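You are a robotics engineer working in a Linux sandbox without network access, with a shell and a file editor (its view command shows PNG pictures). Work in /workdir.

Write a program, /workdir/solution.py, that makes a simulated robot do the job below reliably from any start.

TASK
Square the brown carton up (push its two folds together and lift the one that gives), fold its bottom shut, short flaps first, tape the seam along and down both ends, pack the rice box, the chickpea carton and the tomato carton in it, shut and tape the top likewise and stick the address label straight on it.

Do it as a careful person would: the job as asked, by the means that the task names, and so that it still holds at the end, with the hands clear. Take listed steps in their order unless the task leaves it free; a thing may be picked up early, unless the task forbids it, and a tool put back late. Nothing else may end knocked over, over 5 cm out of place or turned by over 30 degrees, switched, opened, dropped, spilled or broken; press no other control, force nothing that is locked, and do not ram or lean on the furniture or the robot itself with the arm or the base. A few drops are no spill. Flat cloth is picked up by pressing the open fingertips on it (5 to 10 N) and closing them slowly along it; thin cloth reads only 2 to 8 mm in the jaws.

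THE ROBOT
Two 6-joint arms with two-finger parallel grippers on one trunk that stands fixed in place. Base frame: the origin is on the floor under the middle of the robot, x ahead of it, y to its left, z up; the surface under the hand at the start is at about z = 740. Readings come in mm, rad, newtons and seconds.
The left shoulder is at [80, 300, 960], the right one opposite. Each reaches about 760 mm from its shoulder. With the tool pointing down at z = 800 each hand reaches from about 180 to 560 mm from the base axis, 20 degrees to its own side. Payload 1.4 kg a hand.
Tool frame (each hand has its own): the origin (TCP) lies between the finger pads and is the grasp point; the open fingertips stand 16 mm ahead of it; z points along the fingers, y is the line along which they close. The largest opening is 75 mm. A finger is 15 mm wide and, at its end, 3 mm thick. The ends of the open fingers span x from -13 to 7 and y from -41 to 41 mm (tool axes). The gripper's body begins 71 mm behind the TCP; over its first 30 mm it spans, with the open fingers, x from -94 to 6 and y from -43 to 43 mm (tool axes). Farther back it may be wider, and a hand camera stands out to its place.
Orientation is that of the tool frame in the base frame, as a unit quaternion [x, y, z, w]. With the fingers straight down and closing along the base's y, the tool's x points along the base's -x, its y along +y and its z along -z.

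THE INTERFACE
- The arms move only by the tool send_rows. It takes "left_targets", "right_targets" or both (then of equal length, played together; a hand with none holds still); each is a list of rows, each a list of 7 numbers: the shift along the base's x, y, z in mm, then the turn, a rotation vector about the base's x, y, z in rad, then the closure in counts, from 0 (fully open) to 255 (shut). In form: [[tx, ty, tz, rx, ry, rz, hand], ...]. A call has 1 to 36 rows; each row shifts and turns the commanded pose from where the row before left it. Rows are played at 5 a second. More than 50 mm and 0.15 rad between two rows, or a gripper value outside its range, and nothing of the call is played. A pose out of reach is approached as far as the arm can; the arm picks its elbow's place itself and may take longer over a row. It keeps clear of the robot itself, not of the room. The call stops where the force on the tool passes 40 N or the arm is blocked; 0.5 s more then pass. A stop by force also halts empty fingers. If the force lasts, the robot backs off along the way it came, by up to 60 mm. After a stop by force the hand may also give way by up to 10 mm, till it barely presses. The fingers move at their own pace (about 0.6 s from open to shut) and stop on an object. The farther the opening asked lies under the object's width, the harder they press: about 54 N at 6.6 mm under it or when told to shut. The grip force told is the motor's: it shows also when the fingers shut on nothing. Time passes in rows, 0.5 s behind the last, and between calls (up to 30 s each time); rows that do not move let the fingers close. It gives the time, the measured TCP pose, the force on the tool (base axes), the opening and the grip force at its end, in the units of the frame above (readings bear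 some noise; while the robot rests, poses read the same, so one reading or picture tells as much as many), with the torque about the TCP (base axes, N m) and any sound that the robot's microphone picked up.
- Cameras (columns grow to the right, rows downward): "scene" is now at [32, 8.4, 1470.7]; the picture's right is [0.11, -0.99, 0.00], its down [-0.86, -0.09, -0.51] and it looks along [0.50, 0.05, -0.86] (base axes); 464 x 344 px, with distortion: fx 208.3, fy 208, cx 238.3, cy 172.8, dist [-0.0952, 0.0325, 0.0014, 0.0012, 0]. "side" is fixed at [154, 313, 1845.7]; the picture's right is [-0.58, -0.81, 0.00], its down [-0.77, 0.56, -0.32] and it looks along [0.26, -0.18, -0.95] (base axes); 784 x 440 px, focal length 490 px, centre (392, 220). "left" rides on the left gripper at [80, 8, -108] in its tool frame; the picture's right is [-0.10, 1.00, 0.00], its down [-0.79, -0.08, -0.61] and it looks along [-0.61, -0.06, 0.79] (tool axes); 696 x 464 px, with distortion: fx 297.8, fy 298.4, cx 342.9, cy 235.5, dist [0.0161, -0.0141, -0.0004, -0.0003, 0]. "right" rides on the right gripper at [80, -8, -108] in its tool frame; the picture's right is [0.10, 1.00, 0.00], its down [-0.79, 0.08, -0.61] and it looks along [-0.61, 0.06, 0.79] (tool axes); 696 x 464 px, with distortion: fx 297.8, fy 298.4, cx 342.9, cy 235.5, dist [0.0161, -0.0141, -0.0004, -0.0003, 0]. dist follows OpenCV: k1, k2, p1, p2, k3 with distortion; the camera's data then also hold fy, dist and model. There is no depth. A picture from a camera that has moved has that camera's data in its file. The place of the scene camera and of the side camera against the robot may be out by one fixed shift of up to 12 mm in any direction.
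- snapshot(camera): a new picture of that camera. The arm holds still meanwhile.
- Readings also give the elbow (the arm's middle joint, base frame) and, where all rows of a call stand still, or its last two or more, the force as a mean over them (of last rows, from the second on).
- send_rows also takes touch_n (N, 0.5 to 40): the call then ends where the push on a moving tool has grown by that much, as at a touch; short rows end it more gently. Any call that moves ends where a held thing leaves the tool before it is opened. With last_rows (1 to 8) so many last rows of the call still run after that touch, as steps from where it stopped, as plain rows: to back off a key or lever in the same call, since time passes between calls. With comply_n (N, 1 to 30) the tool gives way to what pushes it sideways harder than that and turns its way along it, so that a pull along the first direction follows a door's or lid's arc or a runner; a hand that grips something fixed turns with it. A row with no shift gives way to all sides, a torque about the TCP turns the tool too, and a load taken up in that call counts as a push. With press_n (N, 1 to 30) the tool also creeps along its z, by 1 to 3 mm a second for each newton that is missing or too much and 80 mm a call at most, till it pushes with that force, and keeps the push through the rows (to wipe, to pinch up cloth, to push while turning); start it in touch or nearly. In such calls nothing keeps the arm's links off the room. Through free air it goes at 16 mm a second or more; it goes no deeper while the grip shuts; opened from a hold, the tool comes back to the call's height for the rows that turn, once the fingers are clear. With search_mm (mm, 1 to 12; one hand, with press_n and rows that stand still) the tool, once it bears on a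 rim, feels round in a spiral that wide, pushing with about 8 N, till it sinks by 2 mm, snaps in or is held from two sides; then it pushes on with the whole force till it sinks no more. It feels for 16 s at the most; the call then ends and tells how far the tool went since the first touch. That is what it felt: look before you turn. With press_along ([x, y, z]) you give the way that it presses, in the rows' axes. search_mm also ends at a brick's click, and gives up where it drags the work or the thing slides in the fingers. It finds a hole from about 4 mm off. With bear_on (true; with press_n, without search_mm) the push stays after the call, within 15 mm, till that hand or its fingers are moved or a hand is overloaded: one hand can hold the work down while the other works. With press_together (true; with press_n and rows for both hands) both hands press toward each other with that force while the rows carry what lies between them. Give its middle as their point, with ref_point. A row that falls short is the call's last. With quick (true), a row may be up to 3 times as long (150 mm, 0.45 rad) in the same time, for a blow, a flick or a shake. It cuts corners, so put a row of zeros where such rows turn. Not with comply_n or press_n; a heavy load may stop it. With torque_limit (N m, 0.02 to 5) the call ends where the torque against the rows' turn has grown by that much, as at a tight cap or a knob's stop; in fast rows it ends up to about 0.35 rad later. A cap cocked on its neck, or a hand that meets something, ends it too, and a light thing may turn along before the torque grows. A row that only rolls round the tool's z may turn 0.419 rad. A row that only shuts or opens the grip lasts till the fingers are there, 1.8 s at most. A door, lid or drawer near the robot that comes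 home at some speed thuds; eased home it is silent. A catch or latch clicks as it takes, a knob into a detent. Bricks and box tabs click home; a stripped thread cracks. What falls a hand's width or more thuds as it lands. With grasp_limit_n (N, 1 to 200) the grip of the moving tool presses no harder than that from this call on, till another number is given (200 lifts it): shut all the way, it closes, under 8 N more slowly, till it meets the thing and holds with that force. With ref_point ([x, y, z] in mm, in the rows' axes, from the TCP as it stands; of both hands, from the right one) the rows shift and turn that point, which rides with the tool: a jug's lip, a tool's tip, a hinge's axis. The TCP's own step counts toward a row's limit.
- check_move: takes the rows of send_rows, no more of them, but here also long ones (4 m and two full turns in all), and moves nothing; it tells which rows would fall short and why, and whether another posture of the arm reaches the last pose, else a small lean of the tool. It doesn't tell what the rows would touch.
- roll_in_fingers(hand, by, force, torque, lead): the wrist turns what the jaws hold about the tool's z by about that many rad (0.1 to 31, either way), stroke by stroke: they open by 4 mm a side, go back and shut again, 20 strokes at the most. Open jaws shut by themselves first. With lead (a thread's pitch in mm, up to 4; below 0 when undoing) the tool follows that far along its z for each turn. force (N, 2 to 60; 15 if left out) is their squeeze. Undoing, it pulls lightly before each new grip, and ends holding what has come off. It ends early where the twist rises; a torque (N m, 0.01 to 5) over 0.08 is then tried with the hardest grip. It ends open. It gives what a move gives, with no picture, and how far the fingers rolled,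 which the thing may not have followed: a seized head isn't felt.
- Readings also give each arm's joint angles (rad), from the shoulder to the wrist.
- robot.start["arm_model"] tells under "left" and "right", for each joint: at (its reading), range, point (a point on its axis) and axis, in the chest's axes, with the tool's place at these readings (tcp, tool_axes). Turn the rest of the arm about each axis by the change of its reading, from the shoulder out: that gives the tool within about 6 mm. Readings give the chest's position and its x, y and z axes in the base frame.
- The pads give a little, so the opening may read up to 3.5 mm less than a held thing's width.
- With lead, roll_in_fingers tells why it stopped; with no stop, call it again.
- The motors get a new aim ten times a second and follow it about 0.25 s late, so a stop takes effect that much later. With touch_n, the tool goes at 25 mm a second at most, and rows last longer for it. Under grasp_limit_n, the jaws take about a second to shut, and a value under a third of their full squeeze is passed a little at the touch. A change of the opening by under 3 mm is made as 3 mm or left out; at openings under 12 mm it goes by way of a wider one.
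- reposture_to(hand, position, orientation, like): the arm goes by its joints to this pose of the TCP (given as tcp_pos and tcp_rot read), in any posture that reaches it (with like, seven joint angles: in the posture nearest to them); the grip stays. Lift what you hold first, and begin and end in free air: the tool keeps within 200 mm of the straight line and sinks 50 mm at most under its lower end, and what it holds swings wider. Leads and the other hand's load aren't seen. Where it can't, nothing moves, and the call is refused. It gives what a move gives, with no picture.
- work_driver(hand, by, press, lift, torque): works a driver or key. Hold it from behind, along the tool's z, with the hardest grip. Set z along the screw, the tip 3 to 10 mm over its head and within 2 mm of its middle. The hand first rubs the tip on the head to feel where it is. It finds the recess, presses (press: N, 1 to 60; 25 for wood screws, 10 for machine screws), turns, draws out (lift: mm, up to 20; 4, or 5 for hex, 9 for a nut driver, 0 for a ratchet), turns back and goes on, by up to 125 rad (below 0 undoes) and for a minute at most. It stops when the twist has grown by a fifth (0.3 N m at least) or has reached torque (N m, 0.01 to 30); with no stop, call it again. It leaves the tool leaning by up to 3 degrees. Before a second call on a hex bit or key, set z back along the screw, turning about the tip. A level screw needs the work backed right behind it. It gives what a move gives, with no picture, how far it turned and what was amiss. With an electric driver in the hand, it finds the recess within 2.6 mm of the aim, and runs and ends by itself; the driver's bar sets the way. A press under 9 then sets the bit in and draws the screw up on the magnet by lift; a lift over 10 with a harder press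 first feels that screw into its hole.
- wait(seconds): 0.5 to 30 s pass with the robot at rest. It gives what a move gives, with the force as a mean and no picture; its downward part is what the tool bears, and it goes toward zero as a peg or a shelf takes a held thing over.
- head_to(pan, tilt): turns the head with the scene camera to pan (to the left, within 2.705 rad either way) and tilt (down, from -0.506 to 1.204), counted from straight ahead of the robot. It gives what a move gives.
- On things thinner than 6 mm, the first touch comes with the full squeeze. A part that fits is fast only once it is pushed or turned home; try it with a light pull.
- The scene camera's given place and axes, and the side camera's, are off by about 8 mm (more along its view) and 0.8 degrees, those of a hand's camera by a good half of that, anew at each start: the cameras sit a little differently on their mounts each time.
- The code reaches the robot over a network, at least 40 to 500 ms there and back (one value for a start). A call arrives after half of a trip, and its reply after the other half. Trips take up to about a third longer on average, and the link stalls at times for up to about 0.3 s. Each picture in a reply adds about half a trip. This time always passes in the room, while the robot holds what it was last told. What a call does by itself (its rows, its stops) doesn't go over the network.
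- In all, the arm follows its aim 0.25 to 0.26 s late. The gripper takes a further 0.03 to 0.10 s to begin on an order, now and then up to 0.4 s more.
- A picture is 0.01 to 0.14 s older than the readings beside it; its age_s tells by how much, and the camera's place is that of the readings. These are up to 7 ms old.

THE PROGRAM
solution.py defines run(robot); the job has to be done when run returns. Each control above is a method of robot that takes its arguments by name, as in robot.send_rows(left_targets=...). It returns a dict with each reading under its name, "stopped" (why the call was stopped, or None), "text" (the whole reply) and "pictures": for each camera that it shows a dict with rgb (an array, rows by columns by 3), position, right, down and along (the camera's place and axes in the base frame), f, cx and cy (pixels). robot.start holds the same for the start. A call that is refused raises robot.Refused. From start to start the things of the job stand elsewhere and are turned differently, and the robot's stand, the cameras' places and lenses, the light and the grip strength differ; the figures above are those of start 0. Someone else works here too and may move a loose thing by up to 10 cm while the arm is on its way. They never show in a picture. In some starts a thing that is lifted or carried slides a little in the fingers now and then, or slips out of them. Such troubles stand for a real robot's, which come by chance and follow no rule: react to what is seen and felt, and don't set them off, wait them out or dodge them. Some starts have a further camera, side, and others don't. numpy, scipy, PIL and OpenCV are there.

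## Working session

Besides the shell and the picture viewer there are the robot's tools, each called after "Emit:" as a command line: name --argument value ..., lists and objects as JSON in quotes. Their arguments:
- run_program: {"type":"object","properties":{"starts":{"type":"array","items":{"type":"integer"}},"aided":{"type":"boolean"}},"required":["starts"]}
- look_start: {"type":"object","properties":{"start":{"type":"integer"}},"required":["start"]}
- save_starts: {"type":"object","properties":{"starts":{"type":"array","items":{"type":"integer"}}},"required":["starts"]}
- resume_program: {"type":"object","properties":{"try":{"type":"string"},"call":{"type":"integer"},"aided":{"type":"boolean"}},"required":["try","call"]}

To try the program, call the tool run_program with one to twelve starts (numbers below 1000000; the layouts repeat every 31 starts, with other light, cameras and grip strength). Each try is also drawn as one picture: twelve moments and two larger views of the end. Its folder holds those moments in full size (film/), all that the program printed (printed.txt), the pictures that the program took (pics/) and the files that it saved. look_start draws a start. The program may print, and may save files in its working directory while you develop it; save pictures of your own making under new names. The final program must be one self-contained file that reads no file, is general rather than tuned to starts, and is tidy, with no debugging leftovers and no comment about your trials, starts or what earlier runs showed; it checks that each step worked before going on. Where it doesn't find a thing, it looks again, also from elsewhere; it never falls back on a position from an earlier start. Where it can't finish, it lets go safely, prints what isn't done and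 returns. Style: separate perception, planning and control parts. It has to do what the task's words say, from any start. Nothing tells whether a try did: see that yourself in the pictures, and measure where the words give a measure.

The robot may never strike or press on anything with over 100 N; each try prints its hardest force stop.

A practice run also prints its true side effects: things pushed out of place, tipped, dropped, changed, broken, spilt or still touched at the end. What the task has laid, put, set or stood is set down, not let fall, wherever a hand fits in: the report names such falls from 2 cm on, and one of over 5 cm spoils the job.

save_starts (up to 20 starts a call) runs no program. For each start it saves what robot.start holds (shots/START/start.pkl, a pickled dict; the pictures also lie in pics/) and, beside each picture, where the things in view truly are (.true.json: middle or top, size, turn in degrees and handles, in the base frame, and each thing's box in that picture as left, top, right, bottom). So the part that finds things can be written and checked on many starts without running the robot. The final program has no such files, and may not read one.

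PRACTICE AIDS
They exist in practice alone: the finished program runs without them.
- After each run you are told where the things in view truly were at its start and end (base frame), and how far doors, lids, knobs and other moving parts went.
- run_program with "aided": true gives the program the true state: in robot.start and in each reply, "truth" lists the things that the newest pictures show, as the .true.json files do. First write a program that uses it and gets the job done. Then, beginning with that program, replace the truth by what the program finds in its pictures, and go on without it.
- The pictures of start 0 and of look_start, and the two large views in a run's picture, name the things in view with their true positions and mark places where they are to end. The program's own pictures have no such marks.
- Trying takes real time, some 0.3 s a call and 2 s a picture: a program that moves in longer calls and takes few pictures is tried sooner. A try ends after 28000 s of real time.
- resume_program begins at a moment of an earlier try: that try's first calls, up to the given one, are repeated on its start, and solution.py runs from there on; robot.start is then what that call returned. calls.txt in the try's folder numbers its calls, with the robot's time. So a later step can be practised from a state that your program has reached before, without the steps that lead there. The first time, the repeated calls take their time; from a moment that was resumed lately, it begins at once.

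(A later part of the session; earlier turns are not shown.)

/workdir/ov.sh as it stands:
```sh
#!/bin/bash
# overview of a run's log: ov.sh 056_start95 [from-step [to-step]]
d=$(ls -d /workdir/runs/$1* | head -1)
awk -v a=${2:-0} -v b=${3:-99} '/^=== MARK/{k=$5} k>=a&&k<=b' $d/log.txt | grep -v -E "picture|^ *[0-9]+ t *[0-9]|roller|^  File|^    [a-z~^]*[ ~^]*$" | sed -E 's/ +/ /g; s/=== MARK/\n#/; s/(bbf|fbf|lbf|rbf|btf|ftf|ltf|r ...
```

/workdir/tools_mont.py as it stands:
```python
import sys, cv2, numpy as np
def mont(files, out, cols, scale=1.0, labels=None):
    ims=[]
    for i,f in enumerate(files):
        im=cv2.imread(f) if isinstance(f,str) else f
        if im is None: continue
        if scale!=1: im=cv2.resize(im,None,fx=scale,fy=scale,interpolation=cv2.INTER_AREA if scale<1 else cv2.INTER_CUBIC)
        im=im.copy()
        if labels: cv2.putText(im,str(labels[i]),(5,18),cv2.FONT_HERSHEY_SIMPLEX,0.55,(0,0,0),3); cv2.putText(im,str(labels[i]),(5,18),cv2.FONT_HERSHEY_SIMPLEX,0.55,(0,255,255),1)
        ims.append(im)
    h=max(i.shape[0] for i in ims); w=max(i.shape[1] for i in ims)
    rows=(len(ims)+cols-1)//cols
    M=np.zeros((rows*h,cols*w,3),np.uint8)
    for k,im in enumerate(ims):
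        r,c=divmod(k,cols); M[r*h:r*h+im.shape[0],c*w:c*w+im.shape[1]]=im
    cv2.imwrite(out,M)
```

```bash
cd /workdir; for s in 124 133 148; do echo "## $s"; ./ov.sh 060_start$s 0 99 1500; done
```

```text
## 124
|# 0 step 0 find the things t 0| mount left [ 1.4 2.4 2.3 -0.1 0.1 0. ] 0.63| mount right [ 0.4 -4.4 -1.8 0.1 0. 0. ] 0.59| mount scene [ 0. -7.1 -4.4 -0.3 -0.8 -0.1] 0.9| flat carton [345.5 140.2 104.3] 0.83 0.75| saw tape [ 490 -212 8] [0.48] | saw labe [ 538 363 -124] [0.77] ERR [-7.3 -4.8 -0. ] 0| saw rice [ 353 546 -125] [0.78] ERR [ 1.2 -3.9 -0. ] -3| saw chic [ 374 373 -142] [0.82] ERR [-0.7 -3.7 -0. ] -1| saw toma [ 420 -382 -77] [0.77] ERR [ 1.9 5.2 -0. ] 3
# 6 step 1 make room t 8| Workplace 0.56| workplace [380. 0. 90.]| Moving 1.0| saw toma [ 423 -394 -85] [0.85, 0.93] ERR [ 5. -7. 0.2] -4| saw toma [ 423 -394 -85] [0.91, 0.93] ERR [ 5. -7. -0.1] -4| rests 0.7000040743164391| saw toma [ 535 -408 -66] [0.78] ERR [ 0.3 7.1 -0. ] 3| Moving 1.0| saw tape [ 500 -223 3] [0.75, 0.92] ERR [ 8.8 -3.9 -2.9] -4| saw tape [ 500 -224 2] [0.72, 0.93] ERR [ 8.7 -4.9 -2.6] -4| rests -2.3999946628124462| saw tape [ 295 -505 21] [0.78] ERR [ 2.8 8.2 -0. ] 2
# 34 step 2 square the carton t 61| C=0 tip 0 [345.3 141.3] 104.3 (5249 0.86 0.85) ERR [-3.9 0.5] 2.1 miss 5 lw=2| Dragging 0.97| moved=False tip 0 [348.4 144.6] 103.5 (4509 0.87 0.88) (4509 0.87 0.88) ERR [-0.8 4. ] 0.9 miss 5 lw=2 rw=2| level {'left': np.float64(-3.226270912215682), 'right': np.float64(2.4737290877843634)}| C=0 tip 0 [384.1 20.2] 88.8 (4831 0.89 0.90) ERR [1.7 2.9] 0.5 miss 5 lw=2 rw=2| Squaring 1.0| moved=False tip 0 [382.9 19. ] 89.1 (5323 0.84 0.86) (5323 0.84 0.86) ERR [0.6 1.6] 0.7 miss 5 lw=2 rw=2| drift {'left': array([-0.3, 27.3, 1.4]), 'right': array([-0.9, 22.1, 1.2])} 4.786291501015285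 span 415.15891701537635| span 410.3 of 410.0| span 408.5 of 409.2| span 404.7 of 407.8| span 399.4 of 405.6| span 381.5 of 380.9| span 295.7 of 296.1| C=0 tip 0 [381.4 47.4] 89.7 (5395 0.80 0.82) (3910 0.71 0.13) ERR [ 0.5 34.4] -0.9 miss 33 lw=66 rw=66
# 69 step 3 stand it bottom up t 125| Standing 0.41|!!! Failure('the left hand was held up on its way')| Standing 0.41|!!! Failure('the left hand was held up on its way')| Standing 0.41| moved=True tip 0 [374.1 57.9] 87.4 (5099 0.77 0.87) (5099 0.77 0.87) ERR [ 3.7 38.7] 1.2 miss 37 lw=67 rw=67| C=0 tip 0 [374.5 58.4] 87.3 (5290 0.78 0.90) ERR [-1.6 22.6] -3.8 miss 21 lw=66| Standing -0.07|!!! Failure('no way found for standing')|!!! name); J.persist(step, tries)| return step()| self.transfer(lambda: Standing(self.room, self.workplace.standing))| H, = self.hands, self.approach(planner)| = planner().checked()| raise Failure("no way found for " + type(self).__name__.lower())|<run_path>.Failure: no way found for standing||

## 133
|# 0 step 0 find the things t 0| mount left [ 2.4 1.4 -5.1 -0.1 0.1 -0.1] 0.39| mount right [ 0.9 -2.7 -2.1 0. 0.1 0.1] 0.56| mount scene [ 4.5 -4.6 10.5 -0.5 0.6 -0.4] 0.9| flat carton [500.6 52.9 96.1] 0.84 0.88| saw tape [ 581 -334 13] [0.52] | saw labe [ 686 312 -101] [0.78] ERR [-3. -4.5 0. ] 0| saw rice [ 418 442 -108] [0.81] ERR [ 6.3 -0.7 -0. ] 1| saw chic [ 514 289 -139] [0.84] ERR [ 3.7 -2.2 0. ] 1| saw toma [ 519 -499 -3] [0.82] ERR [-0.1 3.5 -0. ] -6
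# 6 step 1 make room t 7| Workplace 0.64| workplace [472. 0. 90.]| Moving 1.0| saw chic [ 517 290 -141] [0.86, 0.99] ERR [ 6.8 -1.2 6.9] 0| saw chic [ 515 290 -141] [0.8, 0.97] ERR [ 5.1 -0.5 6. ] 0| rests 7.99999736136499| saw chic [ 557 390 -134] [0.81] ERR [ 3.1 -4.7 -0. ] 1| Moving 1.0| saw tape [ 591 -343 11] [0.75, 0.97] ERR [ 8.4 -2.9 -0.4] 0| saw tape [ 590 -344 11] [0.73, 0.98] ERR [ 7.5 -4.3 -0.3] -1| rests 3.900012971197498| saw tape [ 354 -582 16] [0.79] ERR [-0.5 10.1 -0. ] 0
# 34 step 2 square the carton t 56| C=0 tip 0 [500.7 52.8] 96.0 (5424 0.81 0.88) | Dragging 0.97| moved=False tip 0 [502.2 53.7] 95.5 (5098 0.87 0.92) (5098 0.87 0.92) ERR [ 1.5 -1. ] 0.3 miss 5 lw=2 rw=2| level {'left': np.float64(-2.1262709122156593), 'right': np.float64(1.9737290877843634)}| C=0 tip 0 [481.6 11.8] 89.6 (5395 0.88 0.87) ERR [ 1.3 -0.2] 0.4 miss 5 lw=2 rw=2| Squaring 1.0| moved=False tip 0 [480.7 10.7] 89.8 (5863 0.84 0.89) (5863 0.84 0.89) ERR [ 0.4 -1.3] 0.6 miss 5 lw=2 rw=2| drift {'left': array([-1.1, 27.6, 11.9]), 'right': array([-0.6, 20.1, 3. ])} 5.4862915010152165 span 417.4818075920232| span 411.2 of 410.0| span 408.8 of 409.2| span 403.8 of 407.8| span 397.1 of 405.6| span 381.1 of 380.9| span 293.6 of 296.1| C=0 tip 0 [480.9 21.5] 90.5 (5577 0.80 0.97) (3766 0.58 0.10) ERR [ 0.8 24. ] -0.6 miss 25 lw=72 rw=72
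# 69 step 3 stand it bottom up t 116| Standing 0.51| moved=True tip 0 [355.7 68.1] 90.8 (3617 0.51 0.36) (5474 0.88 0.69) ERR [-97.5 -4.2] 5.6 miss 124 lw=16 rw=16| C=0 tip 0 [353.4 100.7] 109.1 (5745 0.82 0.42) ERR [-120.1 8.6] 5.1 miss 52 lw=20| Standing 0.25| moved=True tip 0 [355.1 139.1] 106.1 (5518 0.82 0.39) (5518 0.82 0.39) ERR [-95. 63.1] 24.9 miss 117 lw=19 rw=19| C=0 tip 0 [357. 137.5] 105.6 (5668 0.83 0.39) ERR [-96.7 -6.5] 22.6 miss 53 lw=20| Standing 0.41| C=0 tip 90 [314.7 106.3] 73.2 (4226 0.73 0.60) (4114 0.81 0.78) ERR [-134.9 -68.2] 27.2 miss 184 lw=15 rw=15
# 87 step 4 fold the short bottom flaps t 177| Creasing -2.38|!!! Failure('no way found for creasing')| Creasing -2.38|!!! Failure('no way found for creasing')| Creasing -2.38|!!! Failure('no way found for creasing')|!!! es=1 if DRY else 3)| mark(J, k, name); J.persist(step, tries)| return step()| paths = self.approach(lambda: Creasing(room, np.linspace(-22, 174, 12))).paths| = planner().checked()| raise Failure("no way found for " + type(self).__name__.lower())|<run_path>.Failure: no way found for creasing||

## 148
|# 0 step 0 find the things t 0| mount left [-1.5 3.2 6.2 -0.1 -0.1 -0.1] 0.57| mount right [-3. 1. 0.8 -0.1 -0.1 0.1] 0.55| mount scene [ 3.5 -2.2 -5.9 -0.1 0.3 -0.4] 1.01| flat carton [445.4 88.9 97.2] 0.83 0.94| saw tape [ 548 -262 -4] [0.63] | saw labe [610 316 -94] [0.72] ERR [3.6 1.8 0. ] 0| saw rice [417 446 -59] [0.81] ERR [ 6.4 6.1 -0. ] 0| saw chic [ 387 299 -156] [0.84] ERR [ 3.3 5.1 -0. ] 1| saw toma [ 404 -454 -139] [0.83] ERR [ 2.6 -0.7 -0. ] -1
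# 6 step 1 make room t 7| Workplace 0.63| workplace [472. 0. 90.]| Moving 1.0| saw tape [ 546 -264 -2] [0.68, 0.95] ERR [ 4. 0.1 -5.1] 3| saw tape [ 548 -263 -2] [0.63, 0.94] ERR [ 6.3 0.7 -6.1] 2| rests 7.800005948478997| saw tape [ 497 -565 29] [0.81] ERR [4.6 0.4 0. ] 0
# 20 step 2 square the carton t 37| C=0 tip 0 [445.2 89.1] 97.3 (7798 0.81 0.92) | Dragging 0.97| moved=False tip 0 [446. 89.4] 96.9 (7315 0.86 1.02) (7315 0.86 1.02) ERR [4.2 0.1] 0.5 miss 5 lw=2 rw=2| level {'left': np.float64(-2.826270912215591), 'right': np.float64(1.773729087784318)}| C=0 tip 0 [468.8 19.3] 89.8 (7521 0.89 0.99) ERR [ 4.3 -0.2] 0.5 miss 5 lw=2 rw=2| Squaring 1.0| moved=False tip 0 [468.6 18.6] 90.0 (8031 0.85 0.95) (8031 0.85 0.95) ERR [ 4.1 -0.9] 0.6 miss 5 lw=2 rw=2| drift {'left': array([ 0.7, 28.4, 2.2]), 'right': array([ 1.6, 25.3, -4. ])} -0.8137084989847381 span 413.08021508060796| span 402.0 of 410.0| span 373.8 of 409.2|!!! Failure('a fingertip slipped over its fold')| C=0 tip 0 [465.5 26.5] 91.6 (7839 0.83 0.95) ERR [ 3.5 -0.4] 0.8 miss 5 | Dragging 0.97| moved=False tip 0 [466.1 26.9] 91.3 (7379 0.88 1.03) (7379 0.88 1.03) ERR [ 4.6 -0.1] 0.2 miss 5 lw=2 rw=2| level {'left': np.float64(-1.9262709122156139), 'right': np.float64(1.1737290877844089)}| C=0 tip 0 [469.3 13.5] 90.3 (7518 0.89 0.98) ERR [ 4.1 -0.5] 0.5 miss 5 lw=2 rw=2| Squaring 1.0| moved=False tip 0 [469.1 12.9] 90.4 (8036 0.84 0.98) (8036 0.84 0.98) ERR [ 3.9 -1.1] 0.5 miss 5 lw=2 rw=2| drift {'left': array([-1.3, 27.4, 2. ]), 'right': array([ 1.2, 24.2, -3.7])} -0.5137084989847835 span 413.2291074301626| span 402.0 of 410.0| span 373.2 of 409.2|!!! Failure('a fingertip slipped over its fold')| C=0 tip 0 [466. 20.1] 92.1 (7827 0.83 0.94) ERR [ 4. -1.] 0.7 miss 5 | Dragging 0.97| m
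# 111 step 3 stand it bottom up t 200| Standing 0.39| moved=True tip 0 [390.6 9.3] 70.3 (5386 0.51 0.31) (6439 0.56 0.23) ERR [-45.5 -68.7] -13.9 miss 84 lw=33 rw=33| C=None tip 0 [389. 21.8] 66.5 (6514 0.56 0.23) ERR [-62.9 -70.4] -32.3 miss 43 lw=33| C=None tip 0 [391.5 18.5] 67.7 (6523 0.56 0.25) ERR [-60.4 -73.7] -31.1 miss 43 lw=33|!!! Failure('the carton is not to be seen')| Standing 0.39| moved=True tip 0 [391.8 10.9] 70.2 (5452 0.51 0.30) (6500 0.57 0.22) ERR [-44.4 -67.2] -14.1 miss 84 lw=33 rw=33| C=None tip 0 [390.5 19.2] 67.1 (6507 0.56 0.25) ERR [-61.4 -72.9] -31.7 miss 43 lw=33| C=None tip 0 [390. 19.3] 67.5 (6531 0.56 0.25) ERR [-61.9 -72.9] -31.3 miss 43 lw=33|!!! Failure('the carton is not to be seen')| Standing 0.39| moved=True tip 0 [392.5 11.1] 70.0 (5462 0.51 0.30) (6481 0.57 0.23) ERR [-43.6 -66.9] -14.2 miss 84 lw=33 rw=33| C=None tip 0 [387.8 21.9] 66.0 (6515 0.56 0.27) ERR [-64.1 -70.3] -32.8 miss 43 lw=33| C=None tip 0 [390.7 19.3] 67.3 (6519 0.56 0.24) ERR [-61.2 -72.9] -31.5 miss 43 lw=33|!!! Failure('the carton is not to be seen')|!!! ~~~~~~~~~^^^^^^^^^^^^^| return step()| self.transfer(lambda: Standing(self.room, self.workplace.standing))| H, = self.hands, self.approach(planner)| self.confirm()| raise Failure("the carton is not to be seen" if found is None else "the carton has not followed")|<run_path>.Failure: the carton is not to be seen||
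```

```bash
cd /workdir; for s in 144 126 129; do echo "## $s"; ./ov.sh 060_start$s 2 99 1700; done
```

```text
## 144
|# 34 step 2 square the carton t 62| C=0 tip 0 [500.6 -27.7] 95.3 (4758 0.87 0.96) ERR [ 2.3 -1.5] 0.6 miss 5 | Dragging 0.97| moved=False tip 0 [501.4 -24.3] 95.0 (4028 0.90 0.93) (4028 0.90 0.93) ERR [2.9 1.7] 0.3 miss 5 lw=2 rw=2| level {'left': np.float64(-1.1262709122156593), 'right': np.float64(1.5737290877843861)}| C=0 tip 0 [484.7 -9.7] 90.1 (4177 0.90 1.00) ERR [3.7 0.3] 0.1 miss 5 lw=2 rw=2| Squaring 1.0| moved=False tip 0 [483.9 -11.3] 90.5 (4930 0.87 0.93) (4932 0.87 0.93) ERR [ 2.9 -1.3] 0.5 miss 5 lw=2 rw=2| drift {'left': array([-0.3, 28.5, 6.9]), 'right': array([ 0.3, 20.9, -1.6])} -0.013708498984783546 span 417.68881426820576| span 399.7 of 410.0| span 377.7 of 409.2|!!! Failure('a fingertip slipped over its fold')| C=0 tip 0 [481.4 0. ] 91.7 (4907 0.87 0.91) ERR [ 2.6 -1.7] 0.6 miss 5 | Squaring 1.0| moved=False tip 0 [481.9 -0.1] 91.4 (4904 0.86 0.94) (4904 0.86 0.94) ERR [ 2.6 -1.6] 0.4 miss 5 lw=2 rw=2| drift {'left': array([-1.4, 27.4, 6.8]), 'right': array([ 2.8, 20.7, -2.6])} 0.18629150101526193 span 416.8934158001872| span 411.3 of 410.0| span 408.5 of 409.2| span 403.5 of 407.8| span 395.8 of 405.6| span 379.5 of 380.9| span 292.4 of 296.1| C=0 tip 0 [479.6 1.1] 84.0 (5005 0.83 0.98) (3101 0.60 0.09) ERR [ 4.4 19.6] -0.7 miss 21 lw=75 rw=75
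# 87 step 3 stand it bottom up t 165| Standing 0.45| moved=False tip 0 [479.6 1. ] 84.6 (4961 0.82 0.97) (4961 0.82 0.97) ERR [ 4.6 24.1] -1.2 miss 25 lw=75 rw=75| C=0 tip 90 [446.3 -3.7] 89.8 (5415 0.83 0.94) (5215 0.88 0.73) ERR [ 3.3 -1.7] -0.7 miss 1 lw=88 rw=88
# 94 step 4 fold the short bottom flaps t 185| Creasing 1.0| moved=False tip 90 [447. -3.5] 90.0 (5374 0.82 0.96) (5374 0.82 0.96) ERR [ 4.1 -1.5] -0.5 miss 1 lw=88 rw=88| C=0 tip 90 [446.2 -7.9] 89.5 (5352 0.86 0.88) ERR [ 4.4 -1.9] -1.1 miss 2 lbf=94 lw=87 rbf=94 rw=87
# 102 step 5 fold the long bottom flaps t 214| Folding 0.58| moved=False tip 90 [445.4 -5.3] 88.8 (1003 0.31 0.98) (1003 0.31 0.98) ERR [3.5 0.7] -1.8 miss 2 lbf=94 lw=87 rbf=94 rw=87| peek [ 0.5 17.3] -9.9 tilt 90 bbf=90 1 lbf=93 lw=91 rbf=93 rw=91| peek [-13.9 79. ] -14.4 tilt 90 bbf=77 btf=9 0 lbf=93 lw=92 08 rw=92| C=0 tip 90 [549.3 -28.1] 75.2 (3651 0.84 0.83) (3014 0.58 0.65) 
# 116 step 6 tape the bottom t 252| Carrying 0.97| moved=False tip 90 [548.8 -28.7] 74.8 (3695 0.85 0.82) (3695 0.85 0.82) ERR [ 0.3 -2.9] -0.6 miss 2 bbf=52 lbf=93 lw=87 rbf=93 rw=87| C=0 tip 90 [ 460.4 -110.7] 95.9 (4110 0.80 0.81) ERR [ 1.9 -3. ] 0.2 miss 2 bbf=52 btf=3 lbf=93 lw=87 rbf=93 rw=87| saw tape [ 477 -544 29] [0.6] ERR [-0.5 7.8 -0. ] 1| C=0 tip 90 [ 460.4 -110.7] 95.8 (4077 0.79 0.76) ERR [ 1.6 -4.8] -0.2 miss 1 rbf=93 rw=87| Taking 0.38| saw tape [ 473 -560 31] [0.69, 0.88] ERR [-3.8 -7.6 2.3] 3| saw tape [ 471 -561 31] [0.67, 0.82] ERR [-6.5 -9.2 0.5] 3| Taping 0.73| ROLLER seen [-191.2 8.7 -175.8] 0.64 true [-195.6 9.2 -175. ] carton off [ 3.3 -1.7] -0.3| ROLLER seen [-156.9 -3.9 2.6] 0.8 true [-159.3 -9.2 -2.7] carton off [3.3 8.9] -0.2| ROLLER seen [-129.8 -33.6 12. ] 0.38 true [-133.9 -25.9 -29.1] carton off [ 3.3 11. ] -0.2| peek [10. 7.8] -5.3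 tilt 91 bbf=90 5 lbf=93 lw=87 rbf=93| ROLLER seen [-36.4 -7.9 -2.3] 0.94 true [-227.4 14.1 -41.1] carton off [180.5 -3.9] 1.5| ROLLER seen [26. 0.6 -0.2] 1.05 true [-224.4 5.2 -39.3] carton off [242.6 -6.9] 7.3| ROLLER seen [72.2 16.7 10.7] 1.44 true [-243.4 51.6 -18.9] carton off [305.1 -38.2] 5.4| ROLLER seen [93.8 18. 12. ] 1.41 true [-244.2 41.6 -15. ] carton off [327.5 -36. ] 7.7| rests 8.800009884017868| saw tape [ 497 -530 29] [0.61] ERR [-0.5 8. -0. ] 0| C=None tip 90 [278.8 74.1] 75.3 (-109 -0.03 0.01) (-455 -0.11 0.01) ERR [ -96.3 -148.4] -30.9 miss 1 bbf=53 btf=3 6 ftf=3 lbf=92 lw=91 rbf=93| C=None tip 90 [280.4 74.9] 75.5 (-80 -0.02 0.01) (-456 -0.11 0.01) ERR [ -94.7 -147.6] -30.7 miss 1 bbf=53 btf=3 6 ftf=3 lbf=92 lw=91 rbf=93|!!! Failure('the carton is not to be seen')| saw tape [ 496 -530 29] [

## 126
|# 34 step 2 square the carton t 71| C=0 tip 0 [476.5 152.2] 88.4 (5176 0.82 0.87) | Dragging 0.97| moved=False tip 0 [477.8 151.4] 88.2 (4720 0.86 0.90) (4720 0.86 0.90) ERR [ 2.5 -2.4] 0.6 miss 5 lw=2 rw=2| level {'left': np.float64(-2.6262709122156593), 'right': np.float64(2.4737290877843634)}| C=0 tip 0 [474. 21.] 88.5 (5082 0.90 0.99) ERR [2.8 0.5] 0.4 miss 5 lw=2 rw=2| Dragging 0.97| moved=False tip 0 [474.2 20.9] 88.5 (4972 0.89 1.01) (4972 0.89 1.01) ERR [2.9 0.4] 0.3 miss 5 lw=2 rw=2| level {'left': np.float64(-2.5262709122156366), 'right': np.float64(1.3737290877843407)}| C=0 tip 0 [470.6 10.2] 90.4 (5101 0.90 0.97) ERR [3.1 0.2] 0.4 miss 5 lw=2 rw=2| Squaring 1.0| moved=False tip 0 [470. 10.1] 90.6 (5456 0.86 0.95) (5456 0.86 0.95) ERR [2.5 0.1] 0.5 miss 5 lw=2 rw=2| drift {'left': array([ 0. , 27.8, 6.4]), 'right': array([-0.8, 21.2, 1.4])} 4.886291501015307 span 416.59359986973| span 411.3 of 410.0| span 408.9 of 409.2| span 405.1 of 407.8| span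 399.1 of 405.6| span 381.3 of 380.9| span 295.2 of 296.1| C=0 tip 0 [466.3 32.4] 90.4 (5340 0.79 0.95) (3351 0.57 0.11) ERR [ 1.8 26.1] -0.3 miss 26 lw=73 rw=73
# 79 step 3 stand it bottom up t 155| Standing 0.41| moved=False tip 0 [466.2 32.7] 90.6 (5205 0.79 0.91) (5205 0.79 0.91) ERR [ 2.1 26.4] 0.1 miss 26 lw=72 rw=72| C=0 tip 90 [441.4 -0.3] 88.5 (5846 0.84 0.88) (5599 0.90 0.61) ERR [3.5 0.3] -0.1 miss 2 lw=87 rw=87
# 86 step 4 fold the short bottom flaps t 176| Creasing 1.0| moved=False tip 90 [442. 0.5] 88.2 (5794 0.82 0.96) (5794 0.82 0.96) ERR [4.1 1.1] -0.3 miss 2 lw=87 rw=87| C=0 tip 90 [442.1 -0.5] 86.6 (5631 0.86 0.91) ERR [4.7 0.1] -1.6 miss 2 lbf=97 lw=87 rbf=97 rw=87
# 94 step 5 fold the long bottom flaps t 206| Folding 0.74| moved=False tip 90 [442.3 -1.4] 86.9 (2452 0.68 0.83) (2452 0.68 0.83) ERR [ 5. -0.8] -1.4 miss 2 lbf=97 lw=87 rbf=97 rw=87| peek [-5.2 4.6] -6.0 tilt 90 bbf=90 ftf=6 lbf=93 lw=91 rbf=93 rw=91| peek [-12.8 71.3] -7.8 tilt 90 bbf=72 btf=4 fbf=4 lbf=93 lw=92 09 rw=92| C=0 tip 90 [536.9 -27.7] 79.6 (3812 0.85 0.86) (3208 0.61 0.74) 
# 108 step 6 tape the bottom t 244| Carrying 0.98| moved=False tip 90 [536.1 -29.6] 79.7 (3876 0.86 0.82) (3876 0.86 0.82) ERR [1.6 0.4] 1.0 miss 2 bbf=52 btf=3 fbf=4 lbf=93 lw=87 rbf=93 rw=87| C=0 tip 90 [ 459.6 -108.5] 96.6 (4511 0.81 0.81) ERR [ 2.3 -0.8] 0.4 miss 2 bbf=52 btf=3 fbf=4 lbf=93 lw=87 rbf=93 rw=87| saw tape [ 322 -511 46] [0.72] ERR [ 1.1 5.6 -0. ] 1| C=0 tip 90 [ 459.6 -109.1] 96.8 (4511 0.81 0.77) ERR [ 2. -2.9] 0.3 miss 1 fbf=4 rbf=93 rw=87| Taking 1.0| saw tape [ 317 -523 46] [0.77, 0.86] ERR [-4. -5.5 2.6] 0| saw tape [ 316 -524 45] [0.75, 0.91] ERR [-4.7 -7.1 3.7] 0| Taping 0.8| ROLLER seen [-201.3 6.7 -175.8] 0.66 true [-202.8 9.1 -175.4] carton off [ 1.8 -2.1] -0.6| ROLLER seen [-160.6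 -2.6 0.5] 1.02 true [-165.3 -6.8 -2.8] carton off [1.5 8.5] -0.6| ROLLER seen [-135.7 19.4 12. ] 0.15 true [-117. -3.5 12.3] carton off [ 1.5 10.4] -0.6| peek [ 1.5 10.4] -0.6 tilt 91 bbf=90 1 fbf=4 lbf=93 lw=87 rbf=93| ROLLER seen [-48.6 16.1 12.6] 1.18 true [-43.6 1.5 11.3] carton off [1.2 3.4] -0.6| ROLLER seen [41.9 12.6 11.7] 0.77 true [ 20.9 -15.7 9.9] carton off [1.4 2.4] -0.6| ROLLER seen [92.8 27.7 -3.4] 0.57 true [ 70.6 -27.3 -4.7] carton off [1.8 6. ] -0.6| ROLLER seen [123.5 15.4 12. ] 0.22 true [ 95.1 -50.4 2.8] carton off [9.3 5.9] -0.7|!!! Failure('the left hand was held up on its way')|!!! 2310, in exp| steps(Job(robot), tries=1 if DRY else 3)| mark(J, k, name); J.persist(step, tries)| self.let_go()| self.put(hand, self.holding[hand][2])| H.move(hand, raised(tool, 65))| raise Failure("no free way for the %s hand" % hand)|<run_path>.Failure: no free way for the right hand||

## 129
|# 34 step 2 square the carton t 65| C=0 tip 0 [444.8 -8.4] 97.1 (7967 0.90 0.96) ERR [3. 0.3] 0.8 miss 5 | Dragging 0.97| moved=False tip 0 [445.6 -7.9] 96.8 (7042 0.92 1.01) (7042 0.92 1.01) ERR [4. 0.8] 0.4 miss 5 lw=2 rw=2| level {'left': np.float64(-1.9262709122156139), 'right': np.float64(1.1737290877844089)}| C=0 tip 0 [461.8 -2.4] 90.5 (7245 0.91 1.02) ERR [3.8 0.6] 0.5 miss 5 lw=2 rw=2| Squaring 1.0| moved=False tip 0 [461.2 -2.9] 90.6 (7839 0.90 0.95) (7839 0.90 0.95) ERR [3.2 0.2] 0.6 miss 5 lw=2 rw=2| drift {'left': array([-0. , 27.4, 8.5]), 'right': array([ 0.6, 27.1, 3.7])} 8.686291501015262 span 410.3668392716747| span 404.8 of 410.0| span 402.3 of 409.2| span 398.4 of 407.8| span 393.1 of 405.6| span 377.4 of 380.9| span 289.6 of 296.1| C=0 tip 0 [469.2 23.8] 86.1 (7874 0.84 1.00) (4998 0.63 0.08) ERR [ 5.2 30.8] -0.5 miss 29 lw=69 rw=69
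# 69 step 3 stand it bottom up t 130| Standing 0.43| moved=True tip 0 [463.1 55.3] 90.9 (8197 0.84 0.98) (8197 0.84 0.98) ERR [ 2. 51.3] -2.5 miss 49 lw=60 rw=60| C=0 tip 0 [462.6 55.3] 90.8 (8474 0.85 0.98) ERR [-7.3 17.2] -9.9 miss 15 | Standing 0.43| moved=True tip 0 [457.5 69.4] 89.3 (7916 0.85 0.98) (7916 0.85 0.98) ERR [ 3.6 33.4] 0.0 miss 32 lw=67 rw=67| C=0 tip 0 [457. 69.7] 89.1 (8034 0.84 0.97) ERR [-1.1 21.9] -2.9 miss 20 lw=67| Standing 0.43| C=0 tip 90 [435.8 -0.8] 86.0 (8143 0.83 0.94) (7773 0.86 0.53) ERR [ 4.5 -1.1] -0.4 miss 1 lw=88 rw=88
# 87 step 4 fold the short bottom flaps t 195| Creasing 1.0| moved=False tip 90 [435.9 0.1] 85.9 (8154 0.83 0.96) (8154 0.83 0.96) ERR [ 4.5 -0.3] -0.4 miss 1 lw=88 rw=88| C=0 tip 90 [436.3 3.1] 85.9 (8338 0.88 0.92) ERR [4.9 0.2] -0.3 miss 2 lbf=97 lw=87 rbf=97 rw=87
# 95 step 5 fold the long bottom flaps t 225| Folding 0.75| moved=False tip 90 [436.6 3. ] 86.3 (3972 0.77 0.88) (3975 0.78 0.88) ERR [5.2 0.1] 0.1 miss 2 lbf=97 lw=87 rbf=97 rw=87| peek [-7. 8.1] -4.4 tilt 90 bbf=90 ftf=4 lbf=93 lw=90 rbf=90 rw=90| peek [-19.3 72.4] -9.6 tilt 90 bbf=59 btf=5 ftf=-3 lbf=92 lw=92 07 rw=92| C=0 tip 90 [537.1 -42.3] 74.2 (5520 0.83 0.81) (4670 0.59 0.61) 
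# 109 step 6 tape the bottom t 262| Carrying 0.98| moved=False tip 90 [536.8 -42.6] 74.1 (5590 0.84 0.84) (5590 0.84 0.84) ERR [ 2.7 -0.5] -0.2 miss 3 bbf=51 lbf=92 lw=87 rbf=88 rw=87| C=0 tip 90 [ 461. -110.2] 97.0 (6349 0.82 0.81) ERR [ 3.4 -2. ] -0.3 miss 2 bbf=51 btf=3 lbf=92 lw=87 rbf=88 rw=87| saw tape [ 323 -701 34] [0.86] ERR [ 8.2 1. -0. ] 16| C=0 tip 90 [ 460.9 -110.2] 97.2 (6352 0.82 0.77) ERR [ 3.4 -3.8] -0.5 miss 2 rbf=88 rw=87| Taking 0.82| saw tape [ 319 -702 15] [0.7, 0.87] ERR [4. 0. 2.3] -3| saw tape [ 317 -702 15] [0.52, 0.78] ERR [ 2.2 -0.2 0.8] -2| Taping 0.74| ROLLER seen [-216.7 9.4 -175.8] 0.82 true [-218.3 9.1 -174.1] carton off [ 2.5 -3.2] 0.0| ROLLER seen [-177.8 -0.3 0.4] 1.24 true [-178.3 -6.5 1.4] carton off [ 3.4 -2.1] 2.2| ROLLER seen [-141. -30.1 12. ] 0.3 true [-134.2 -23.5 -16.4] carton off [ 3.8 -1.2] 1.7| peek [14.1 -9.1] -6.9 tilt 91 bbf=90 7 lbf=93 lw=87 rbf=90| ROLLER seen [-20.2 -7.5 -2.4] 1.16 true [-207.9 37.1 -17.1] carton off [188.4 3. ] -11.9| ROLLER seen [39.5 -2.9 -0.8] 1.26 true [-193.5 26.3 -17.1] carton off [234. 8.6] -9.2| ROLLER seen [98.7 8.1 8.8] 1.25 true [-180.8 30.9 -4.3] carton off [279.6 16.4] -10.8| ROLLER seen [114.5 -8. 12. ] 1.07 true [-203.5 -68.3 -9.9] carton off [314.1 76.3] -1.4| rests 6.000001112884888| saw tape [ 355 -699 95] [0.86] ERR [36.1 1.4 0. ] 57| C=None tip 90 [485.7 49.9] 82.1 (-2792 -0.41 0.06) (-3447 -0.49 0.04) ERR [ -14.4 -184.8] -9.9 miss 2 bbf=53 fbf=-72 ftf=-9 lbf=92 lw=87| C=None tip 90 [485.4 49.8] 82.3 (-2809 -0.42 0.06) (-3468 -0.50 0.04) ERR [ -14.6 -184.9] -9.7 miss 2 bbf=53 fbf=-72 ftf=-9 lbf=92 lw=87|!!! Failure('the carton is not to be seen')| saw tape [ 355 -698 95] [0.86] ERR
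```

```bash
cd /workdir; awk '/^=== MARK/{k=$5} k==5' runs/060_start126/log.txt | cut -c1-200 | head -30; ls runs | tail -22 | tr '\n' ' '; for d in runs/057*; do echo $d; awk '/^=== MARK/{k=$5} k==5' $d/log.txt | grep -v picture | cut -c1-200 | head -14; break; done
```

```text
=== MARK 94 step 5 fold the long bottom flaps t 206
    plan Folding 0.74
 95 t212.1 | l [301 -51 1000] e[0.  0.3 -0.1] r[0 0 0] F[1 -1 0] o0.0 
 96 t216.2 | r [558 -86 1037] e[0.1 0.5 1.5] r[0 -1 0] F[-4 -1 -1] o0.0 
 97 picture scene
   moved=False tip 90 [442.3  -1.4] 86.9 (2452 0.68 0.83) (2452 0.68 0.83) ERR [ 5.  -0.8] -1.4 miss 2 bbf=-1 btf=0 bw=92 fbf=-1 ftf=0 lbf=97 ltf=0 lw=87 rbf=97 rw=87
 98 t218.9 | l [331 -53 923] e[0.7 -1.1 2.2] r[0 0 0] F[0 0 0] o0.0 | r [558 -86 992] e[-0.2 0.3 3.1] r[0 0 0] F[1 0 1] o0.0 
 99 t222.6 | l [331 -53 923] e[-4.  1. -4.3] r[1 1 -1] F[-2 0 0] o0.0 | r [456 -84 923] e[17.1 1.8 21.3] r[2 -6 0] F[3 -2 8] o0.0 
100 t224.2 | r [447 -94 901] e[25.1 10. 38.9] r[6 -9 1] F[2 -2 16] o0.0 
101 t225.4 | r [448 -94 909] e[24.1 9.4 33.5] r[5 -9 1] F[5 1 11] o0.0 
102 picture scene
   peek [-5.2  4.6] -6.0 tilt 90 bbf=90 btf=1 bw=89 fbf=0 ftf=6 lbf=93 ltf=0 lw=91 rbf=93 rw=91
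103 t230.8 | l [395 -49 917] e[0.6 1.5 0.1] r[0 0 0] F[-1 1 -1] o0.0 
104 picture scene
   peek [-12.8  71.3] -7.8 tilt 90 bbf=72 btf=4 bw=87 fbf=4 ftf=-2 lbf=93 ltf=0 lw=92 rbf=109 rw=92
105 t233.0 | l [402 -57 1009] e[1.9 1.3 0.2] r[0 -1 0] F[0 0 -2] o0.0 | r [459 -80 1008] e[0.1 -2.2 -0.5] r[0 0 0] F[-1 0 -2] o0.0 
106 t239.6 | l [230 520 990] e[-2.2 -1.2 1.5] r[0 0 0] F[0 0 1] o0.0 
107 t244.3 | r [230 -520 990] e[-0.7 1.5 1.1] r[0 0 0] F[0 -1 2] o0.0 
108 picture scene
   C=0 tip 90 [536.9 -27.7] 79.6 (3812 0.85 0.86) (3208 0.61 0.74)  
050_start20 051_start20 052_start20 053_start20 054_start20 055_start20 056_start100 056_start102 056_start106 056_start109 056_start111 056_start93 056_start95 056_start98 057_start109 058_start111 060_start124 060_start126 060_start129 060_start133 060_start144 060_start148 runs/057_start109
=== MARK 85 step 5 fold the long bottom flaps t 170
    plan Folding 0.55
 86 t176.2 | l [292 -60 1005] e[-1.9 -0.9 1.3] r[0 0 0] F[0 -2 0] o0.0 
 87 t180.2 | r [545 -79 1037] e[-0.1 -1.6 0.3] r[0 -1 0] F[-2 0 -1] o0.0 
   carton tip 90 [425.3   0. ] 89.5 off [-0.2 -0.2] -0.1 miss 1 bbf=0 btf=0 bw=91 fbf=1 ftf=0 lbf=91 ltf=1 lw=88 rbf=92
 89 t182.0 | l [328 -60 969] e[0.7 0.9 1.6] r[0 0 0] F[-1 -1 0] o0.0 | r [545 -79 992] e[2.4 0.4 1.6] r[0 0 0] F[0 0 1] o0.0 
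 90 t185.5 | l [328 -60 969] e[-1.7 1.2 -0.9] r[0 0 0] F[-2 0 2] o0.0 | r [443 -82 923] e[21.1 4.2 22.3] r[2 -7 0] F[2 -3 9] o0.0 
   peek [435.6  -6.4] 83.9 tilt 90 bbf=90 btf=2 bw=89 fbf=3 ftf=5 lbf=90 ltf=1 lw=90 rbf=92
 92 t187.1 | r [435 -92 902] e[27.6 13.4 39.5] r[6 -10  1] F[4 -2 16] o0.0 
 93 t188.1 | r [435 -92 911] e[25.4 12.5 32.9] r[5 -9 1] F[5 1 12] o0.0 
   peek [435.5  -6.4] 83.9 tilt 90 bbf=90 btf=2 bw=89 fbf=3 ftf=5 lbf=90 ltf=1 lw=90 rbf=92
 95 t192.3 | l [385 -56 929] e[6.8 -10.6 16.1] r[-3 -3 0] F[-5 0 13] o0.0 
   peek [438.6  -6.6] 84.0 tilt 90 bbf=90 btf=4 bw=89 fbf=90 ftf=0 lbf=91 ltf=1 lw=90
 97 t194.1 | l [393 -61 1014] e[1.1 -1.3 -0.8] r[0 0 0] F[0 0 -1] o0.0 | r [446 -78 1008] e[2.1 1.9 -2. ] r[0 0 0] F[0 1 0] o0.0 
```

```bash
cd /workdir; cat show.py | head -30; python3 show.py 060_start126 2 1.6 97 102 104 108
```

```text
import sys,glob,os,re
from tools_mont import *
# usage: show.py run cols scale pattern...
run=sys.argv[1]
d=sorted(glob.glob('/workdir/runs/*'),key=lambda s:s)[-1] if run=='last' else glob.glob('/workdir/runs/%s*'%run)[0]
cols=int(sys.argv[2]); sc=float(sys.argv[3]); fs=[]
for p in sys.argv[4:]:
    if p.isdigit(): fs+=sorted(glob.glob(d+'/p%03d_*.jpg'%int(p)))
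    elif re.fullmatch(r'\d+-\d+',p):
        a,b=map(int,p.split('-')); fs+=[f for f in sorted(glob.glob(d+'/p*_*.jpg')) if a<=int(os.path.basename(f)[1:4])<=b]
    else: fs+=sorted(glob.glob(d+'/'+p))
mont(fs,'/workdir/v/a.png',cols,sc,[os.path.basename(f)[:-4] for f in fs]); print(d,len(fs))
/workdir/runs/060_start126 4
```

View /workdir/v/a.png

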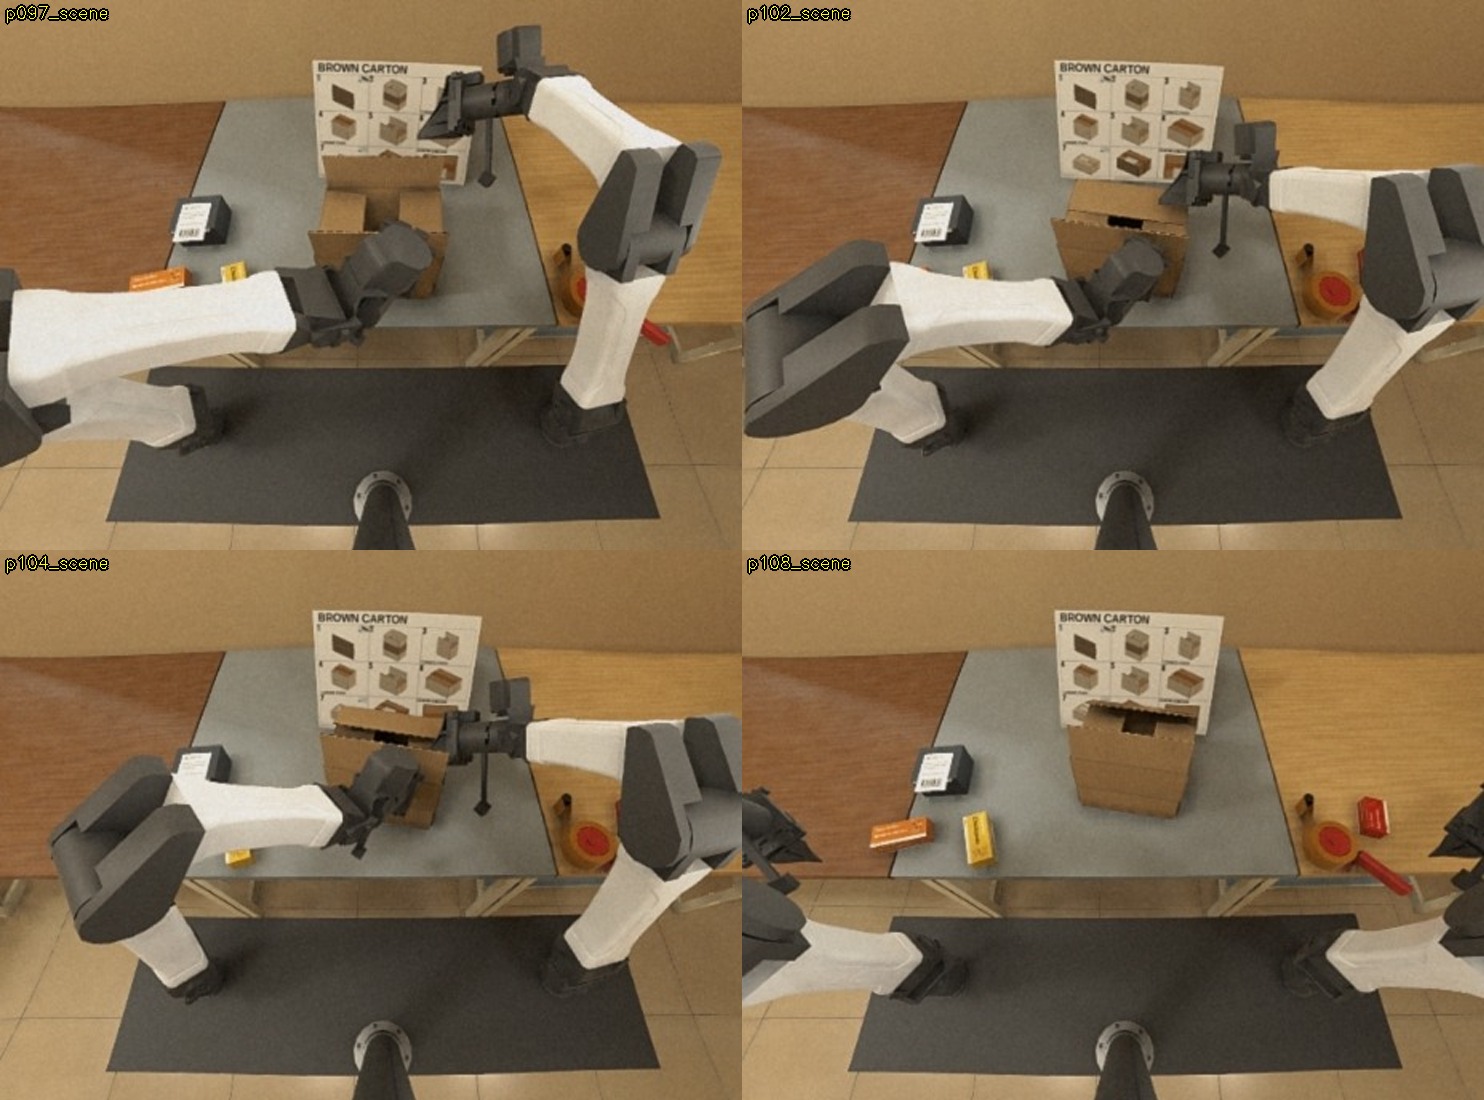

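```bash
cd /workdir; sed -i 's/=-?\[0-2\] ?\/\/g/=-?[0-2]\\b ?\/\/g/' ov.sh; cat ov.sh | tail -1 | cut -c150-330; f(){ awk -v a=$2 -v b=$3 '/^ *[0-9]+ t/{n=$1} n>=a&&n<=b' runs/060_start$1/log.txt | grep -v -e picture -e "^   [mC]" | cut -c1-${4:-190}; }; f 144 49 58; echo; f 144 63 75; echo; f 124 69 72 260
```

```text
" | sed -E 's/ +/ /g; s/=== MARK/\n#/; s/(bbf|fbf|lbf|rbf|btf|ftf|ltf|rtf)=-?[0-2]\b ?//g; s/bw=[0-9]+ ?//; s/ carton tip/C/; s/ tilt 0//; s/ plan / /' | tr '\n' '|' | sed 's/||#/\n
 49 t 90.4 | l [481 148 773] e[-0.5 -0.3 1.8] r[0 0 0] F[0 -1 0] o0.0 
 50 t 92.3 | l [480 147 760] e[0. 0. 0.] r[0 0 0] F[1 0 2] o0.0 TOUCH2l
 51 t 93.4 | l [479 151 755] e[1.7 -3.5 3.9] r[-1 0 0] F[0 1 3] o0.0 
 52 t 94.6 | l [479 151 754] e[1.6 -3.5 4.5] r[-1 0 0] F[-1 0 5] o0.0 
 53 t 95.9 | r [485 -339 771] e[1. 0.1 1.4] r[0 0 0] F[-1 0 1] o6.1 
 54 t 98.0 | r [485 -338 751] e[0. 0. 0.] r[0 0 0] F[-1 -1 0] o6.1 TOUCH2r
 55 t 99.0 | r [485 -339 754] e[0.1 -0.7 -0.9] r[0 0 0] F[2 -1 -1] o6.1 
 56 t102.3 | r [486 -290 753] e[0. 0. 0.] r[0 0 0] F[-2 0 0] o6.1 TOUCH3r
   drift {'left': array([-0.3, 28.5,  6.9]), 'right': array([ 0.3, 20.9, -1.6])} -0.013708498984783546 span 417.68881426820576
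 57 t103.9 | l [477 139 762] e[2.5 0.6 2.7] r[0 -1 0] F[0 1 0] o0.0 | r [484 -279 767] e[0. -2.7 -2.4] r[-1 -1 0] F[-1 0 1] o6.1 
   span 399.7 of 410.0
 58 t105.4 | l [475 132 767] e[2.9 -2.7 4.4] r[-1 -1 0] F[0 0 -1] o0.0 | r [483 -272 783] e[-1.3 0.3 -2.2] r[0 0 0] F[0 -1 0] o6.1 
   span 377.7 of 409.2
!!! Failure('a fingertip slipped over its fold')

 64 t120.7 | l [474 157 813] e[-0.3 1.5 1.1] r[0 0 0] F[0 1 1] o0.0 
 65 t124.9 | r [491 -329 811] e[0.3 -1.8 1.2] r[0 0 0] F[-2 2 1] o0.0 
 67 t126.7 | l [474 157 773] e[0.4 -0.1 -0.8] r[0 0 0] F[-1 -1 0] o0.0 
 68 t128.3 | l [473 156 760] e[0. 0. 0.] r[0 0 0] F[0 0 1] o0.0 TOUCH2l
 69 t129.5 | l [471 161 755] e[1.9 -4.  3.8] r[-1 0 0] F[0 1 4] o0.0 
 70 t130.8 | l [471 161 754] e[1.9 -3.8 4.4] r[-1 0 0] F[-2 0 4] o0.0 
 71 t132.1 | r [491 -329 771] e[0.1 -0.3 1.1] r[0 0 0] F[0 0 0] o6.1 
 72 t134.2 | r [489 -328 752] e[0. 0. 0.] r[0 0 0] F[2 -1 0] o6.1 TOUCH2r
 73 t135.2 | r [491 -329 754] e[3.8 -1.1 -0.1] r[0 0 0] F[2 -1 0] o6.1 
 74 t138.6 | r [493 -280 752] e[0. 0. 0.] r[0 0 0] F[-2 0 0] o6.1 TOUCH3r
   drift {'left': array([-1.4, 27.4,  6.8]), 'right': array([ 2.8, 20.7, -2.6])} 0.18629150101526193 span 416.8934158001872
 75 t140.2 | l [469 148 763] e[3.5 5.8 -1.5] r[2 -1 1] F[1 6 1] o0.0 | r [491 -269 766] e[1.9 -9. -7.2] r[-3 -1 1] F[-2 -5 0] o5.7 
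   span 411.3 of 410.0

 70 t130.6 | l [377 240 848] e[0. 0. 0.] r[0 0 0] F[0 0 -1] o60.3 the left forearm leant on something, up to 27 N ; stopped in row 21 (left hand): the arm was blocked; the commanded pose is now the measured one
 71 t131.6 | l [382 236 843] e[0. 0. 0.] r[0 0 0] F[0 0 1] o60.3 the left forearm leant on something, up to 27 N ; stopped in row 1 (left hand): the arm was blocked; the commanded pose is now the measured one
!!! Failure('the left hand was held up on its way')
 72 t132.8 | l [377 256 881] e[-1.1 -2.6 -1.9] r[0 0 0] F[1 0 0] o60.3 
```

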